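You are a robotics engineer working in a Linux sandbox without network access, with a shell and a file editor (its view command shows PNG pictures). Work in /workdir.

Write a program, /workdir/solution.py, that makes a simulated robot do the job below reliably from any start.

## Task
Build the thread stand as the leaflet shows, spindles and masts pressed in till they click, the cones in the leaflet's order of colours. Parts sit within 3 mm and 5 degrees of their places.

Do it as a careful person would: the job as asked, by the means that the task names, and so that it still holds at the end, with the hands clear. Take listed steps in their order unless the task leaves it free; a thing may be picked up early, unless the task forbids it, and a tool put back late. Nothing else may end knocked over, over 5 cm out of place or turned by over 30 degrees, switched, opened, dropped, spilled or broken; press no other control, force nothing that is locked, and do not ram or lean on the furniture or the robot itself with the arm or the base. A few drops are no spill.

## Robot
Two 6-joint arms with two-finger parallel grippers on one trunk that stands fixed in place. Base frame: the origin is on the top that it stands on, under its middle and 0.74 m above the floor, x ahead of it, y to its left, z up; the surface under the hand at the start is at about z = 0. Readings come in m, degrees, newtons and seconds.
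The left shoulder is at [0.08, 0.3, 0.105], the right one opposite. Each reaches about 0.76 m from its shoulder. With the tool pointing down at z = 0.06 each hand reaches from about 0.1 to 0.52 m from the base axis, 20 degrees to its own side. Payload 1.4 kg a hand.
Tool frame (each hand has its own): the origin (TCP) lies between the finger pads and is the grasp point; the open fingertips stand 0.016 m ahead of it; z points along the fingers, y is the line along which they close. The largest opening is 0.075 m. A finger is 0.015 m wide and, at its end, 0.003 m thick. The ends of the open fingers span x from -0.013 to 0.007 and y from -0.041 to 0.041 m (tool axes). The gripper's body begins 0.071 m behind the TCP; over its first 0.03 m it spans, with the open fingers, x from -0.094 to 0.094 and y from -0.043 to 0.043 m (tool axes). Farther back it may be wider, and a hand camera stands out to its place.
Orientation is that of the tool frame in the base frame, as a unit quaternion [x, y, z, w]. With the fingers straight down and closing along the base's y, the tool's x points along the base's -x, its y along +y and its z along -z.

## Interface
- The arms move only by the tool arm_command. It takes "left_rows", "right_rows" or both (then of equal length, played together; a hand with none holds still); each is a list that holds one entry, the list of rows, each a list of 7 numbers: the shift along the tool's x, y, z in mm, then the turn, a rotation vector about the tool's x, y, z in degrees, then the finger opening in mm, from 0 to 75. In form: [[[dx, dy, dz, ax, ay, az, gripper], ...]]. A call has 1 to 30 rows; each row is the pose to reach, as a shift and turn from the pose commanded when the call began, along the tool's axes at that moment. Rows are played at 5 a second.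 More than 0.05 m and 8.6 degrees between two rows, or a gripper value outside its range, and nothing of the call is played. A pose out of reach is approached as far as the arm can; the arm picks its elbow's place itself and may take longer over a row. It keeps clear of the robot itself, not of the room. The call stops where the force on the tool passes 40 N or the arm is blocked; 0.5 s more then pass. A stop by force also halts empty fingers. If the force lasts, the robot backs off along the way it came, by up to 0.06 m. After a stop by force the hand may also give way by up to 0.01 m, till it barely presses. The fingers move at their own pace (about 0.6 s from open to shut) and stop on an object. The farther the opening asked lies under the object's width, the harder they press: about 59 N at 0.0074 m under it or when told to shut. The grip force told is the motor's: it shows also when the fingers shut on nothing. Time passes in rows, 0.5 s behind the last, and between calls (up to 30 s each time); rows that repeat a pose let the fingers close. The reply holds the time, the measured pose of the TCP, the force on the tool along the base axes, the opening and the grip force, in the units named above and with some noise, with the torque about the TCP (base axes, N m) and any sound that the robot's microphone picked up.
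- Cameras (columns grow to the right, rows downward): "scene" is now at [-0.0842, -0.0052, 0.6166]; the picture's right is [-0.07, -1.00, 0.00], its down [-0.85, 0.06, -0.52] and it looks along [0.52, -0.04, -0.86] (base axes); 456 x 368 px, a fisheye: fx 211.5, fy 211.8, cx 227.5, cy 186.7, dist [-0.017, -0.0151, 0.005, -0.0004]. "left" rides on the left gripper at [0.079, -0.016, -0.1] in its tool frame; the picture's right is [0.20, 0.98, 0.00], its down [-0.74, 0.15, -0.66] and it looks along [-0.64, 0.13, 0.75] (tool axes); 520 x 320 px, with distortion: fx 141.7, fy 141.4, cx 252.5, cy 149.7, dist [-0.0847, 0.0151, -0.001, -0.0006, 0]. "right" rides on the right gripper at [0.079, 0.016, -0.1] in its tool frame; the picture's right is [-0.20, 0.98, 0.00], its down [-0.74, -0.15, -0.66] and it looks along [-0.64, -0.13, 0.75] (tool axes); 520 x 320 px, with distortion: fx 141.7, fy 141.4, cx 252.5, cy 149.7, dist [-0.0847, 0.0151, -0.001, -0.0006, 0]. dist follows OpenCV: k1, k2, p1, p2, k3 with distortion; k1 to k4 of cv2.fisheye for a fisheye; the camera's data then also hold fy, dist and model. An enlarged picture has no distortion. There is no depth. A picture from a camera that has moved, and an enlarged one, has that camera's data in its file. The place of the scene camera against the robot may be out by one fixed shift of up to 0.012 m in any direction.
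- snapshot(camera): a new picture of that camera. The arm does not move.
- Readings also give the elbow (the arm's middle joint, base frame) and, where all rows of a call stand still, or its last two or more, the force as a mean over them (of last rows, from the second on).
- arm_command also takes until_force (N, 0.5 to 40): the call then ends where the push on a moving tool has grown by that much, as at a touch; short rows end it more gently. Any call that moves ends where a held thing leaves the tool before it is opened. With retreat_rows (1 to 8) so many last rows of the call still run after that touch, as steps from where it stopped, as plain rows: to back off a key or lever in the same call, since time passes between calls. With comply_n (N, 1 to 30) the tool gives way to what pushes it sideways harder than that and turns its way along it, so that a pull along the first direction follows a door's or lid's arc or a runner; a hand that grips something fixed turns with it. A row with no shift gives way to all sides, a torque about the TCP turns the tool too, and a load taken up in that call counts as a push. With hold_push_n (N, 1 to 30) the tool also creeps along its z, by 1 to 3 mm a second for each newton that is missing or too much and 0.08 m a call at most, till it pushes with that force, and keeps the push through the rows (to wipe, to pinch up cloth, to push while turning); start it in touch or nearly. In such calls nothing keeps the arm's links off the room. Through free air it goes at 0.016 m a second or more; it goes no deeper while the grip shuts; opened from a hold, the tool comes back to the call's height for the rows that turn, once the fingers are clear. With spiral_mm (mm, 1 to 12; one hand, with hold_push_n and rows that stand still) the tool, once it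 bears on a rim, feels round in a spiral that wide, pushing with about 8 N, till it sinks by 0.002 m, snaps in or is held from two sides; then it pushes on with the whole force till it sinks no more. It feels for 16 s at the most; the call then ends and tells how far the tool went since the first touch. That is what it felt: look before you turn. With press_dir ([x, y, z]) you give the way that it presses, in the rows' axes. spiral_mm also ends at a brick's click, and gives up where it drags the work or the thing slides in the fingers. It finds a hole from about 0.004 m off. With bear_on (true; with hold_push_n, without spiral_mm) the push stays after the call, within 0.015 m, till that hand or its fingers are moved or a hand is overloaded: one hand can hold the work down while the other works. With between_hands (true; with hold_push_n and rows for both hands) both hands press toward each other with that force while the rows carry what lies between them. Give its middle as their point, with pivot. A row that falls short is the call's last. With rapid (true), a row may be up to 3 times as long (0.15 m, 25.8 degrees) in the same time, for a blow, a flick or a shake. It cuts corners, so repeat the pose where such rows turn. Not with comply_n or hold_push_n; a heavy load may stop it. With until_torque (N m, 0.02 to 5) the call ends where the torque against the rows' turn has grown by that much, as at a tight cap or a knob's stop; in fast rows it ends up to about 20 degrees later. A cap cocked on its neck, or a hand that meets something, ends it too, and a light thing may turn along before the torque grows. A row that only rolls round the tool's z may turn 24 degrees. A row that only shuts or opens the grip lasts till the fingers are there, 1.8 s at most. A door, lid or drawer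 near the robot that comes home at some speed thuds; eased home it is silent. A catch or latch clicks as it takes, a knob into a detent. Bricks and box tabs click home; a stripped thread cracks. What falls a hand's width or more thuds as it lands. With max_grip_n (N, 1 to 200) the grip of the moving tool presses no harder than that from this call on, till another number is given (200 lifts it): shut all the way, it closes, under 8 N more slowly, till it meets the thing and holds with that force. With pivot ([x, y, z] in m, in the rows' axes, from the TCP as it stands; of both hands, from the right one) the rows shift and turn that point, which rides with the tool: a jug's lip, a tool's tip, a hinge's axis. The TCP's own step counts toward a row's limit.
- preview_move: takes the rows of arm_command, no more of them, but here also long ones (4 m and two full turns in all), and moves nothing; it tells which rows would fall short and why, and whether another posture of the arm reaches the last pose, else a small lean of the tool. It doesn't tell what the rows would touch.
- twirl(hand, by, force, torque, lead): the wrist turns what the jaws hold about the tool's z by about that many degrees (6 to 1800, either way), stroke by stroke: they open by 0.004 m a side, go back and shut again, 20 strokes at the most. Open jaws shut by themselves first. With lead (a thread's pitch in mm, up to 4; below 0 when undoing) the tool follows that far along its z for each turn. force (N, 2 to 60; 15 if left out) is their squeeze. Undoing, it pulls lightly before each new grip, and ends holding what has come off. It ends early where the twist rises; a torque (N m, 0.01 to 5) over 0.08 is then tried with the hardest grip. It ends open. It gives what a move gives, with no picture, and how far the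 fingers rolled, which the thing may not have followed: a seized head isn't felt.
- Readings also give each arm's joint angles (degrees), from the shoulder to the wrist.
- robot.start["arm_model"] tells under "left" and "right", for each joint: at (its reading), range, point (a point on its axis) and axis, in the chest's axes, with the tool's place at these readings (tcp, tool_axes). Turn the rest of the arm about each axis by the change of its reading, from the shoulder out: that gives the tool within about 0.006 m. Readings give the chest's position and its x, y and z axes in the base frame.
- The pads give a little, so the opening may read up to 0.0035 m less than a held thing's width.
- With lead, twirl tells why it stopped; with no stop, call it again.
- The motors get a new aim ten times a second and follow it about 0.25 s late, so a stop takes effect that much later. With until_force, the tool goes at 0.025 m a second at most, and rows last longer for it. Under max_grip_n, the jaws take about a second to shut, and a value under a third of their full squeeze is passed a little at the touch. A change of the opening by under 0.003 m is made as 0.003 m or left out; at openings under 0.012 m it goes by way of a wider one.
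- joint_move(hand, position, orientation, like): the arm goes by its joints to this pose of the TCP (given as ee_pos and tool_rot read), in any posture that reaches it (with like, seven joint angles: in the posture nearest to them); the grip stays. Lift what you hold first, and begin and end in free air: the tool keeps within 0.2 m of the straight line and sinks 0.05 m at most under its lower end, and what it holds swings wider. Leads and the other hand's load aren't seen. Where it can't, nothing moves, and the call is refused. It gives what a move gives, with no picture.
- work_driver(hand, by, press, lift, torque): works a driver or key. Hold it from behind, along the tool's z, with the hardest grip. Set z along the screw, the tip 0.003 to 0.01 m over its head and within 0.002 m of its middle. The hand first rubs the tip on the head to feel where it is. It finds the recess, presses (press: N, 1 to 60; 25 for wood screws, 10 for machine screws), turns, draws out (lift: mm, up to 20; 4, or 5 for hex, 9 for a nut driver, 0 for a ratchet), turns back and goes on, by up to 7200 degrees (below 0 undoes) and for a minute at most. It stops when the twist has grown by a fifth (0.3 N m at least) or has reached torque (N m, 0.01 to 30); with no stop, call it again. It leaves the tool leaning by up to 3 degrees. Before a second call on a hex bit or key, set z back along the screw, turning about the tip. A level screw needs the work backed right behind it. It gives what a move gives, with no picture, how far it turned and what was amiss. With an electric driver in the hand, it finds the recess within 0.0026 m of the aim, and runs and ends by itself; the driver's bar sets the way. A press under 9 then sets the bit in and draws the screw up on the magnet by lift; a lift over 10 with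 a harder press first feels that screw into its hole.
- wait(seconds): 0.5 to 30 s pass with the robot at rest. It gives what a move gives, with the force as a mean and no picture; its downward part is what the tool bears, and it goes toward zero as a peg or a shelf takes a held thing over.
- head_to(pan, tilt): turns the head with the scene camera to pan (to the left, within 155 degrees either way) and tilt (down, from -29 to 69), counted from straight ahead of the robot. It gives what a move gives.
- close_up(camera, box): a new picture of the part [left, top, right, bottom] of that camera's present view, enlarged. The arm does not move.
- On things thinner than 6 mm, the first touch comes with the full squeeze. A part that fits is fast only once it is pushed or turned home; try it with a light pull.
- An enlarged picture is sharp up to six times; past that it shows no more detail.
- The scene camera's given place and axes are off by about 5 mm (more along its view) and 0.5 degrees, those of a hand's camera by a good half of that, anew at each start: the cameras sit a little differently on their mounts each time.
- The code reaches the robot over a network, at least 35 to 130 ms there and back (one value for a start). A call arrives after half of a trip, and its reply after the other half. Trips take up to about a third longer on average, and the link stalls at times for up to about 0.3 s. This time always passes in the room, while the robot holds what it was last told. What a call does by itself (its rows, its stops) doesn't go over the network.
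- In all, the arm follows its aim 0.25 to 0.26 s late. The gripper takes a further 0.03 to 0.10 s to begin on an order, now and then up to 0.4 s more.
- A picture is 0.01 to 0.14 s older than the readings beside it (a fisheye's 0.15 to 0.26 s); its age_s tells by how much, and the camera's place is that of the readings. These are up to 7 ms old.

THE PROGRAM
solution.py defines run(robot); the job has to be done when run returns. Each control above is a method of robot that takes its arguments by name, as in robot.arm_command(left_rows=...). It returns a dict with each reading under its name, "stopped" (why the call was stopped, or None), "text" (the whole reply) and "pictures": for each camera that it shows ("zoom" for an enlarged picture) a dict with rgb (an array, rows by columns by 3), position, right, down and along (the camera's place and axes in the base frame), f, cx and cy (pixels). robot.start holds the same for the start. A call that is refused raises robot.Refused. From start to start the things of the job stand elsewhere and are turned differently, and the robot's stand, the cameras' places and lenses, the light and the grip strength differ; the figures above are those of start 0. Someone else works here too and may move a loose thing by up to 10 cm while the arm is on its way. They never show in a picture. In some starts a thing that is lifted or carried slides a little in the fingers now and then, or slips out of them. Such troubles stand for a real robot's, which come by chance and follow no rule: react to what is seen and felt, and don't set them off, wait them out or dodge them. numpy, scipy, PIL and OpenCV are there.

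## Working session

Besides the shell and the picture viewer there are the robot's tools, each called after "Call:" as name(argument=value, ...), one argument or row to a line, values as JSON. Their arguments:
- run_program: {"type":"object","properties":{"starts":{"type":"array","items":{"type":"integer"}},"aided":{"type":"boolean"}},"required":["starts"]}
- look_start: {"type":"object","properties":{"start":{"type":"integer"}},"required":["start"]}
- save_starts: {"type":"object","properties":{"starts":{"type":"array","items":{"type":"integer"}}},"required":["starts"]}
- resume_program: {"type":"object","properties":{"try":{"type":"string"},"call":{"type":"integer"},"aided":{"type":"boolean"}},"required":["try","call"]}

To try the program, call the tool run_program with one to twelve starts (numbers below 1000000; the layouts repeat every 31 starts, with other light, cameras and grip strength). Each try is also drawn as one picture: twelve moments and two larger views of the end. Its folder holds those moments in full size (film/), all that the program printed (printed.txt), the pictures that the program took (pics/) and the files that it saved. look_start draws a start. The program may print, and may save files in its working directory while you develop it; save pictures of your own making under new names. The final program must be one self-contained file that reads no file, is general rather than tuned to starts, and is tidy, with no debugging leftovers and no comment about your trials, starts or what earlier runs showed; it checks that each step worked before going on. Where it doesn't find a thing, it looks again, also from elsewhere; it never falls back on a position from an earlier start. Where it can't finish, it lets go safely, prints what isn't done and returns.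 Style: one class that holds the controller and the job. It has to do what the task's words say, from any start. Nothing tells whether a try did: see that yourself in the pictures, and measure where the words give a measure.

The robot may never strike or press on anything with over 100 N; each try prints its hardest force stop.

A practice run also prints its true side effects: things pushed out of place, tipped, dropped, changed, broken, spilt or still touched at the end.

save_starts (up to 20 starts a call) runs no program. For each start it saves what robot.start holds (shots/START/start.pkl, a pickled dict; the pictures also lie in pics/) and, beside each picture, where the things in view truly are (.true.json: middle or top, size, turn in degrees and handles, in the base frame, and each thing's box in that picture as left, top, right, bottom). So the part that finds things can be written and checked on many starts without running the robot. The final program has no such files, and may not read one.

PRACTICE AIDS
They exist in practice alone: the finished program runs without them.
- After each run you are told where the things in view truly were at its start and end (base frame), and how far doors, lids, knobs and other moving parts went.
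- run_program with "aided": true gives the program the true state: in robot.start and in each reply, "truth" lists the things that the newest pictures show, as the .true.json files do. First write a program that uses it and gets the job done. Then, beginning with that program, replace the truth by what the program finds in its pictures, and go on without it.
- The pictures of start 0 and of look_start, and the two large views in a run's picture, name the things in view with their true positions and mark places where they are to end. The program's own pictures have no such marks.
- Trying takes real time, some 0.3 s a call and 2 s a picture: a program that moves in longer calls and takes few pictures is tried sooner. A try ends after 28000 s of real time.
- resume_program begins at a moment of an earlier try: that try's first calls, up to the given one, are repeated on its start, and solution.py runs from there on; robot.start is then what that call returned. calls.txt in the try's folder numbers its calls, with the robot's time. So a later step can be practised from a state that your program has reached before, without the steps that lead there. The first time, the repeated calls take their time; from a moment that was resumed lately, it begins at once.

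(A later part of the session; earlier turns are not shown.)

```bash
cd /workdir; ls; wc -l src/*.py; cat psim.py; cat t87.py
```

```text
__pycache__
a.txt
b.txt
d1.py
d2.py
d3.py
debug.py
dev.py
e1.py
e2.py
ed.py
exp.py
final.py
final_v14.py
g1.py
g2.py
main.py
mk.sh
mont.py
pics
prof.out
ps_a.txt
ps_b.txt
psim.py
psim_old.py
r1.pkl
r2.pkl
rep.py
rep2.py
replay.py
runs
shots
show.sh
solution.py
src
src_v1
src_v10
src_v11
src_v12
src_v13
src_v14
src_v2
src_v3
src_v4
src_v5
src_v6
src_v7
src_v8
src_v9
start0
t.py
t10.py
t11.py
t12.py
t13.py
t14.py
t15.py
t16.py
t17.py
t18.py
t19.py
t2.py
t20.py
t21.py
t22.py
t23.py
t24.py
t25.py
t26.py
t27.py
t28.py
t29.py
t3.py
t30.py
t31.py
t32.py
t33.py
t34.py
t35.py
t36.py
t37.py
t38.py
t39.py
t4.py
t40.py
t41.py
t42.py
t43.py
t44.py
t45.py
t46.py
t47.pkl
t47.py
t47b.py
t48.py
t49.py
t5.py
t50.py
t51.py
t52.py
t53.pkl
t53.py
t54.py
t55.py
t56.py
t57.pkl
t57.py
t58.py
t59.py
t6.py
t60.py
t61.py
t62.py
t63.py
t64.py
t65.py
t66.pkl
t66.py
t67.py
t68.py
t69.py
t7.py
t70.py
t71.py
t72.py
t73.py
t74.py
t75.py
t76.py
t77.py
t78.py
t79.py
t8.py
t80.py
t81.py
t82.pkl
t82.py
t83.py
t84.py
t85.py
t86.py
t87.py
t9.py
v1.py
v2.py
view
x_drop.py
x_ins.py
x_mast.py
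x_mast2.py
x_prev.py
x_probe.py
x_ring.py
x_ring2.py
x_rods.py
x_skip.py
x_smoke.py
   174 src/10_kin.py
    87 src/20_view.py
   182 src/30_base.py
   175 src/35_arm.py
   150 src/40_shapes.py
   164 src/50_fit.py
   343 src/55_find.py
   247 src/60_plan.py
   988 src/70_job.py
  2510 total
"""planning only, on true layouts: python3 psim.py starts [kinds]"""
from dev import *
import time
exec(compile(open('/workdir/src/70_job.py').read(),'70_job','exec'))
np.set_printoptions(precision=0,suppress=True,linewidth=200)
class R0:
    Refused=Exception
def layout(s):
    r=R0(); r.start=pickle.load(open(f'shots/{s}/start.pkl','rb')); job=Job(r)
    L={}
    for f in sorted(glob.glob(f'shots/{s}/pics/*.true.json'),key=lambda f:'scene' not in f):
        d=json.load(open(f)); d=d if isinstance(d,list) else d.get('things',d)
        for t in d: L[(t['name'],tuple(t.get('centre',[0])))]=t
    L=list(L.values()); b=[t for t in L if t['name']=='stand base'][0]
    job.base=job.bench=pose([*b['centre'][:2],0.03],turn(UP,b['yaw']+90))@pose([0.0087,0,0])
    job.scene=View(r.start['pictures']['scene'])
    job.fixtures += [Thing('ground', np.eye(4), [Block((-0.3, 1), (-1, 1), (-0.2, 0))]),Thing('ground', job.bench, [MAT]), Thing('rest', job.bench, BAR_REST),Thing('leaflet', job.bench @ LEAFLET_PLACE, [LEAFLET])]
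    job.fixtures += [Thing('leaflet', job.bench @ T, [block]) for T, block in NEIGHBOURS]; job.leaflet=Thing("leaflet", job.bench @ LEAFLET_PLACE, [LEAFLET])
    job.slots=stand_slots(THREADS); job.rack=Thing('rack',job.bench@pose([0.003,-0.25,-0.024]))
    job.loose=[Thing(k,job.rack.T@pose(p)) for k,p in RACK_SOCKETS]; n=0
    for t in L:
        kind={'cone holder':'holder','machine cone':'cone','guide bar':'bar'}.get(t['name'])
        if not kind: continue
        R=np.eye(3); c=np.array(t['centre'])
        if kind=='bar': R=turn(UP,t['yaw']+90)@turn([0,1,0],90 if t['tilt']>45 else 0); c[2]=max(c[2],0.012) if c[2]>0.008 else c[2]
        elif t['tilt']>45:
            want=180 if c[1]<0.2 else 90; h=min((t['yaw']+90,t['yaw']-90),key=lambda a:abs(wrap(a-want))); R=turn(UP,h)@turn([0,1,0],t['tilt'])
        p=Thing(kind,np.eye(4),colour=THREADS[n] if kind=='cone' else None); n+=kind=='cone'
        job.loose.append(p.at(pose(c-R@p.middle,R)))
    return job
def hd(T): return 'p%s hd %.0f tilt %.0f'%(' '.join(str((T[:3,3]*1000).round()).split()),heading(T[:3,2]),angle_between(T[:3,2],-UP))
def pplan(r): return 'cost %.1f %s %s lean %.0f grip %.0f/%.0f | take %.1f %s o%.0f | put %.1f %s'%(r.cost,r.arm.hand,' '.join(str((r.part.centre*1000).round()).split()),r.part.lean,angle_between(r.grip.T[:3,2],-UP),r.grip.T[2,3]*1000,r.take.cost,hd(r.take.T),r.take.opening*1000,r.put.cost,hd(r.put.T))
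def sim(s,kinds,least=0,prep=None):
    job=layout(s)
    if prep: prep(job)
    for _ in range(40):
        waiting=[x for x in job.slots if not x.done]
        if not waiting: break
        kind=waiting[0].kind; W=[x for x in waiting if x.kind==kind]
        if kind not in kinds:
            for x in W: x.done=True
            job.loose=[t for t in job.loose if t.kind!=kind]; continue
        t=time.process_time()
        try: r=job.choose(W)
        except Hitch as e:
            print(s,'FAIL',e,'%.0fs'%(time.process_time()-t),flush=True)
            for x in W: x.done=True
            job.loose=[t for t in job.loose if t.kind!=kind]; continue
        sl=r.put.slot; there=r.part.at(r.put.T@inverse(r.grip.T))
        if r.cost>least or sl not in job.slots: print(s,r.part.kind,r.part.colour,'->',sl.name,'(lean %.0f)'%there.lean if sl not in job.slots else '','%.0fs'%(time.process_time()-t),pplan(r),flush=True)
        job.replace(r.part,None if sl in job.slots else sl.part(job.base) if there.lean<45 else there); sl.done=True
if __name__=='__main__':
    for s in sys.argv[1].split(','): sim(int(s),sys.argv[2].split(','),float(sys.argv[3]) if len(sys.argv)>3 else 0)
def why(job,hand,T,opening,but=None):
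    q=joints_for(hand,T); _,b,_=arm_chain(hand,q); P=apply(T,hand_points(hand,opening)); bones=np.vstack([np.linspace(b[2],b[3],6),b[4]])
    o=sorted((min(t.distance(P).min(),t.distance(bones).min()-0.045)+ALLOWANCE.get(t.kind,0),t.kind,apply(inverse(T),P[t.distance(P).argmin()])*1000) for t in job.obstacles(but))[:2]
    d=link(b[1],b[2],0.068).distance(P); arm=[a for a in job.arms if a.hand==hand][0]
    print(hand,hd(T),'q',q,'posture %.1f'%posture_costs(arm,T),'own %.0f'%(d.min()*1000-6),apply(inverse(T),P[d.argmin()])*1000,[(round(x*1000),k,p.round().tolist()) for x,k,p in o])
from psim import *
import collections
def survey(job,part,hand,top=8):
    arm=[a for a in job.arms if a.hand==hand][0]; obs=job.obstacles(part); out=[]
    for g in grips(part.kind):
        lying=part.kind!='bar' and part.lean>45
        spins=np.arange(0,360,180 if part.kind=='bar' else 10)
        if lying: spins=heading(-part.T[2,:3])-heading(g.T[:3,2])+np.array([0,-8,8,-20,20,-35,35])
        T=part.T@pose(np.zeros(3),about(2,np.radians(spins)))@g.T
        m=joint_margin(joints_for(hand,T)); m2=joint_margin(joints_for(hand,shifted(T,0.04*UP)))
        for k in np.flatnonzero((m>-3)&(T[:,2,2]<0.2)):
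            r=room_along(hand,joints_for(hand,T[k:k+1]),hand_points(hand,round(1000*min(g.width+0.015,0.075))),obs)[0]
            out.append((min(r,0.01)+min(m[k]-4,0)*0.002,m[k],m2[k],r,g,T[k],k))
    print(hand,len(out),'reachable')
    for _,m,m2,r,g,T,k in sorted(out,key=lambda o:-o[0])[:top]:
        print('  m %.0f %.0f room %.0f k%d grip %s'%(m,m2,r*1000,k,(g.T[:3,3]*1000).round()),end=' '); why(job,hand,T,round(1000*min(g.width+0.015,0.075)),part)
if __name__=='__main__':
  for s,kind,sel in ((26,'bar',lambda t:True),(28,'cone',lambda t:t.centre[1]>0.25 and t.lean>45)):
    job=layout(s); job.loose=[t for t in job.loose if t.kind==kind and sel(t)]; part=job.loose[0]
    for x in job.slots:
        if x.kind==kind: break
        x.done=True
    print(s,part.centre*1000,part.T[:3,2]*100,part.T[:3,1]*100)
    for hand in ('left','right'): survey(job,part,hand,5)
```

```bash
cd /workdir; cat src/60_plan.py
```

```text
# ---------------------------------------------------------------- planning

GRIP_HEIGHTS = {'spindle': (0.066, 0.082, 0.05), 'mast': (0.115, 0.135, 0.08), 'holder': (0.024, 0.032, 0.04),
                'cone': (0.06, 0.07, 0.05, 0.036, 0.022)}
FRICTION = np.array([0.2, 0.5, 0.5, 0.35, 0.4, 0.4])
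JERK = np.array([0.12, 0.25, 0.35, 0.12, 0.08, 0.08])
SHOULDER = np.eye(6)[1]
WEIGHT = {'spindle': 0.2, 'mast': 1.0, 'holder': 0.15, 'cone': 0.85, 'bar': 1.1}
STIFFNESS = np.array([80.0, 80.0, 80.0, 10.0, 10.0, 10.0])
ALLOWANCE = {'ground': 0.008, 'robot': -0.019}
NEVER = 60.0


@lru_cache(maxsize=None)
def hand_points(hand, millimetres):
    solids = hand_solids(hand, millimetres / 1000)
    return np.vstack([s.surface(0.007 if k in (0, 3) else 0.014) for k, s in enumerate(solids)])


def clearances(P, obstacles, enough=0.03):
    """For each set of points in P, its least distance from the obstacles."""
    x, y, z = across = np.ascontiguousarray(P.reshape(-1, 3).T)
    gaps, lowest, highest = np.full(len(x), enough), across.min(1), across.max(1)
    boxes = np.array([thing.box for thing in obstacles]) + [[-enough], [enough]]
    for k in np.flatnonzero(((boxes[:, 0] < highest) & (boxes[:, 1] > lowest)).all(1)):
        (x0, y0, z0), (x1, y1, z1) = boxes[k]
        near = np.flatnonzero((x > x0) & (x < x1) & (y > y0) & (y < y1) & (z > z0) & (z < z1))
        if len(near):
            distances = obstacles[k].distance(across[:, near].T)
            if obstacles[k].kind == 'ground':
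                distances = np.minimum(distances, 3 * distances)
            gaps[near] = np.minimum(gaps[near], distances + ALLOWANCE.get(obstacles[k].kind, 0))
    return gaps.reshape(P.shape[:2]).min(1)


def room_along(hand, joints, points, obstacles):
    """The room that the arm and the points on its tool have at each of these postures."""
    T, bends, axes = arm_chain(hand, joints)
    P = points @ T[:, :3, :3].transpose(0, 2, 1) + T[:, None, :3, 3]
    wrist = bends[:, 4:5] + axes[:, 4:5] * [[0], [0.065]]
    bones = np.concatenate([np.linspace(bends[:, 2], bends[:, 3], 6, axis=1), wrist], axis=1)
    upper, Q = (bends[:, 2] - bends[:, 1]) / UPPER_ARM, P - bends[:, None, 1]
    along = (Q @ upper[..., None])[..., 0]
    aside = np.sqrt(np.maximum(np.einsum('ijk,ijk->ij', Q, Q) - along ** 2, 0))
    own = corner_distance(aside - 0.068, abs(along - UPPER_ARM / 2) - UPPER_ARM / 2 - 0.034).min(1) - 0.006
    return np.min([clearances(P, obstacles, 0.04), clearances(bones, obstacles, 0.09) - 0.045, own], axis=0)


class Grip:
    """A way to hold a part: the tool's pose in the part's frame, the width between the pads, and its cost."""

    def __init__(self, T, width, cost=0.0):
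        self.T, self.width, self.cost = T, width, cost
        self.camera_below = T[2, 0] < 0.05

    def eased(self):
        """A holder rights itself, so a hand that leans far may let it go on the edge of its flange."""
        toward = unit(self.T[:3, 2] * [1, 1, 0])
        tip = np.clip(angle_between(self.T[:3, 2], -UP) - 35, 0, 30)
        return Grip(pose(0.02 * toward, turn(cross(UP, toward), tip)) @ pose(-0.02 * toward) @ self.T, self.width)


def grip_depths(kind, lean):
    """How far ahead of the TCP the part's axis may pass. A tapered part bears on the fingers' ends, and a lying
    rod is pinched by their very corners."""
    if kind == 'holder':
        return [0.01]
    if kind == 'cone':
        return [0, 0.007] if abs(lean) > 45 else [0.007]
    if abs(lean) > 45:
        ahead = np.sign(lean) * tool_axes(0, lean)[0]
        return [0.016 + (max(-0.010 * ahead[0], 0.005 * ahead[0]) - 0.0028) / ahead[2]]
    return [0, 0.01] if abs(lean) > 25 else [0]


@lru_cache(maxsize=None)
def grips(kind):
    part, found = Thing(kind, np.eye(4)), []
    if kind == 'bar':
        for roll, width in ((0, 0.022), (90, 0.012), (270, 0.012)):
            for lean, depth, along in product(range(-40, 41, 5), (0.005, 0.010), 0.029 * np.arange(-3, 4)):
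                R = turn([0, 1, 0], roll) @ tool_axes(90, lean)
                T = pose(part.middle + [0, along, 0], R) @ pose([0, 0, -depth])
                found.append(Grip(T, width, (lean / 30) ** 2 + 50 * depth + 35 * abs(along) + (3 if roll else 0)))
    else:
        leans = [*range(-130, -60, 10), *range(-60, 70, 5), *range(70, 141, 10)]
        for (rank, height), lean in product(enumerate(GRIP_HEIGHTS[kind]), leans):
            depths = grip_depths(kind, lean) if rank < 2 or abs(lean) > 45 else []
            for depth in depths:
                T = pose([0, 0, height], tool_axes(0, lean)) @ pose([0 if kind in RODS else 0.002, 0, -depth])
                solid = next(s for s in part.solids if s.z1 > height - 0.006)
                width = 2 * np.interp(height - 0.006, [solid.z0, solid.z1], [solid.r0, solid.r1])
                awkward = min(((abs(lean) - 10) / 20) ** 2, 1 + abs(lean) / 50)
                found.append(Grip(T, width, awkward + 0.5 * rank + 60 * (depth - depths[0]) + (lean < 0)))
    body = np.vstack([s.surface(0.01) for hand in SIDE for s in hand_solids(hand, 0)[6:]])
    return sorted((g for g in found if part.distance(apply(g.T, body)).min() > 0.008), key=lambda g: g.cost)


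def pushing(hand, q, point, force):
    """The joint command under which the soft arm, standing at q, pushes `point` of its tool down."""
    T, points, axes = arm_chain(hand, q)
    lever = (T[..., :3, :3] @ point + T[..., :3, 3])[..., None, :] - points
    return q - np.degrees((axes[..., 0] * lever[..., 1] - axes[..., 1] * lever[..., 0]) * force / STIFFNESS)


def bearing(arm, q):
    """The joint command under which the arm stays at q with what it holds."""
    return pushing(arm.hand, q, arm.held.centre, -WEIGHT[arm.held.kind]) if arm.held else q


def posture_costs(arm, T, push=None):
    """How awkward the arm is at each of these tool poses; `push` is a point of the tool that has to press."""
    q = joints_for(arm.hand, T) - np.degrees(arm.x[:6])
    margin = joint_margin(q)
    if push is not None:
        margin = np.minimum(margin, joint_margin(pushing(arm.hand, q, push, 25)))
    costs = np.maximum(0, (9 - margin) / 4) ** 2 + (q[..., 4] / 50) ** 2 + (q[..., 5] / 70) ** 2
    return np.where(margin < 2.5, NEVER, costs)


# A pose T of the tool at its work, with the straight way `free` by which the open hand comes or leaves, the
# straight way `carry` by which it brings or lifts the part, and the slot that it serves.
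Way = namedtuple('Way', 'cost T free carry opening slot')
Plan = namedtuple('Plan', 'cost arm part grip take put targets')


def sight_costs(arm, T, foot, eye, screens):
    """Aiming needs the part's foot in plain view of both cameras, and them to look across each other."""
    P, place, lens = hand_points(arm.hand, 20) - foot, apply(T[0], foot), (T @ arm.mount)[:, :3, 3]
    aside = np.sqrt(((P * P).sum(1) - (unit(eye - place) @ T[:, :3, :3] @ P.T) ** 2).min(1))
    across = abs(wrap(heading(place - eye) - heading(place - lens), 180))
    past = clearances(np.linspace(place, lens, 16, axis=1), screens) if screens else 1
    _, down, ahead = apply(inverse(arm.mount), foot)
    faults = np.broadcast_arrays((0.025 - aside) / 0.02, (65 - across) / 40, 1.2 - past / 0.01,
                                 8 * (abs(down) / ahead - 0.9))
    return [3, 1.5, 4, 24] @ np.clip(faults, 0, 1)


def crowding_cost(room):
    return max(0, (0.013 - room) / 0.004) ** 2 + max(0, -room / 0.001)


def best_way(arm, part, grip, carry, obstacles, bound=NEVER, eye=None, press=False):
    """The cheapest way to have the part, where it is, in this grip. `eye` is to see the part's foot."""
    foot, lying = inverse(grip.T)[:3, 3], part.kind != 'bar' and part.lean > 45
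    spins = np.arange(0, 360, 180 if part.kind == 'bar' else 10)
    if lying:
        spins = heading(-part.T[2, :3]) - heading(grip.T[:3, 2]) + np.array([0, -8, 8])
    T = part.T @ pose(np.zeros(3), about(2, np.radians(spins))) @ grip.T
    costs = np.where(T[:, 2, 2] < 0.2, posture_costs(arm, T, foot if press else None), NEVER)
    T, costs = T[costs < bound], costs[costs < bound]
    if len(T) == 0:
        return None
    frees = np.array([-0.075 * T[:, :3, 2], np.tile(0.07 * UP, (len(T), 1))])
    costs = np.maximum(costs, posture_costs(arm, shifted(T, carry)))
    costs = np.maximum(costs, posture_costs(arm, shifted(T, frees))) + [[0], [0.2]] + lying * (T[:, 2, 1] / 0.2) ** 2
    costs[1, abs(T[:, 2, 1]) > 0.3] = NEVER
    for S in arm.shunned:
        near, aligned = np.linalg.norm(T[:, :3, 3] - S[:3, 3], axis=1) < 0.025, (T * S)[:, :3, :3].sum((1, 2)) > 2.93
        costs += 3 * (near & aligned)
    if eye is not None and part.kind != 'bar':
        screens = [t for t in obstacles if press and t.kind == 'cone']
        costs += sight_costs(arm, shifted(T, 0.7 * carry), foot, eye, screens)

    body = [t for t in obstacles if t.kind == 'robot' and t.distance(part.centre) < 0.15]

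    @lru_cache(maxsize=None)
    def room(k, opening, way=None):
        """The arm's own guard keeps the hand off the robot's body as if the fingers were wide open."""
        steps = [0 * carry] if way is None else [*np.outer((0.15, 0.3, 0.5, 0.75, 1), frees[way, k]),
                                                 *np.outer((0.3, 0.65, 1), carry)]
        joints = joints_for(arm.hand, shifted(T[k], np.array(steps)))
        return min(room_along(arm.hand, joints, hand_points(arm.hand, millimetres), things).min()
                   for millimetres, things in ((round(opening * 1000), obstacles), (75, body)) if things)

    best = None
    for way, k in zip(*np.unravel_index(np.argsort(costs, axis=None), costs.shape)):
        for extra, spare in ((0, 0.024), (0.4, 0.015), (1.5, 0.009)):
            cost, opening = costs[way, k] + extra, min(grip.width + spare, 0.075)
            if cost >= bound or room(k, opening) < -0.015:
                break
            if cost + crowding_cost(room(k, opening)) < bound:
                cost += crowding_cost(min(room(k, opening), room(k, opening, way)))
                if cost < bound:
                    best, bound = Way(cost, T[k], frees[way, k], carry, opening, None), cost
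    return best


def raised(hand, T, height):
    """Joints for the tool this much higher, leaning outward as far as it must to reach."""
    outward = unit(cross(T[:3, 3] - arm_foot(hand), UP))
    leans = Rot.from_rotvec(np.outer(np.radians(np.arange(0, 61, 5)), outward)).as_matrix()
    q = joints_for(hand, pose(T[:3, 3] + height * UP, leans @ T[:3, :3]))
    return np.clip(q[np.argmax(np.minimum(joint_margin(q), 6))], JOINT_LOW + 2, JOINT_HIGH - 2)


def through(hand, postures):
    """Postures in short steps from the first through the others."""
    path = [postures[0]]
    for a, b in zip(postures, postures[1:]):
        distance, angle = gap(tool_pose(hand, a), tool_pose(hand, b))
        count = int(max(distance / 0.025, angle / 6, abs(b - a).max() / 5)) + 1
        path += list(np.linspace(a, b, count + 1)[1:])


def slowing(path):
    """The postures after the first, with short last steps and a rest: the links swing on after the motors stop."""
    last = len(path) - 1
    steps = np.r_[np.arange(1, last - 1), last - np.array([1.3, 0.75, 0.35, 0.1, 0, 0])]
    return np.transpose([np.interp(steps, np.arange(last + 1), angles) for angles in path.T])


def lack_of_room(hand, path, points, obstacles):
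    """How much room is missing at each posture of a path; near its ends less is wanted."""
    room, gone = room_along(hand, path, points, obstacles), np.arange(len(path))
    wanted = np.minimum(0.028, np.minimum(room[0] + 0.004 * gone, room[-1] + 0.004 * gone[::-1]))
    return np.maximum(wanted - room, 0)


def route(hand, start, goal, points, obstacles, berths):
    """Postures from one tool pose to another that keep clear of obstacles and berths, or as clear as can be."""
    a, b = (joints_for(hand, T) for T in (start, goal))
    heights = (0, 0.03, 0.07, 0.12, 0.18)
    vias = [[raised(hand, T, h) for T, h in ((start, i), (goal, j)) if h]
            for i, j in sorted(product(heights, heights), key=sum)]

    def detours():
        """Ways by a further posture, the lowest first: what slips from high up is hard to find again."""
        random, found = np.random.default_rng(0), []
        for ends in 5 * vias:
            middle = (a + b) / 2 + random.normal(size=6) * [25, 12, 12, 12, 18, 25]
            found.append(ends[:1] + [raised(hand, tool_pose(hand, middle), random.uniform(0, 0.12))] + ends[1:])
        yield from sorted(found, key=lambda via: tool_pose(hand, np.array(via))[:, 2, 3].max())

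    best = (np.inf, None)
    for via in chain(vias, detours()):
        path = through(hand, [a, *via, b])
        lack = np.max([lack_of_room(hand, path, points, things) for things in (obstacles, berths) if things], axis=0)
        cost = lack.max() + 0.1 * lack.sum() + 0.0001 * len(path) + 0.01 * tool_pose(hand, path)[:, 2, 3].max()
        if cost < best[0]:
            best = (cost, path)
        if lack.max() < 0.003:
            break
    return best[1]
```

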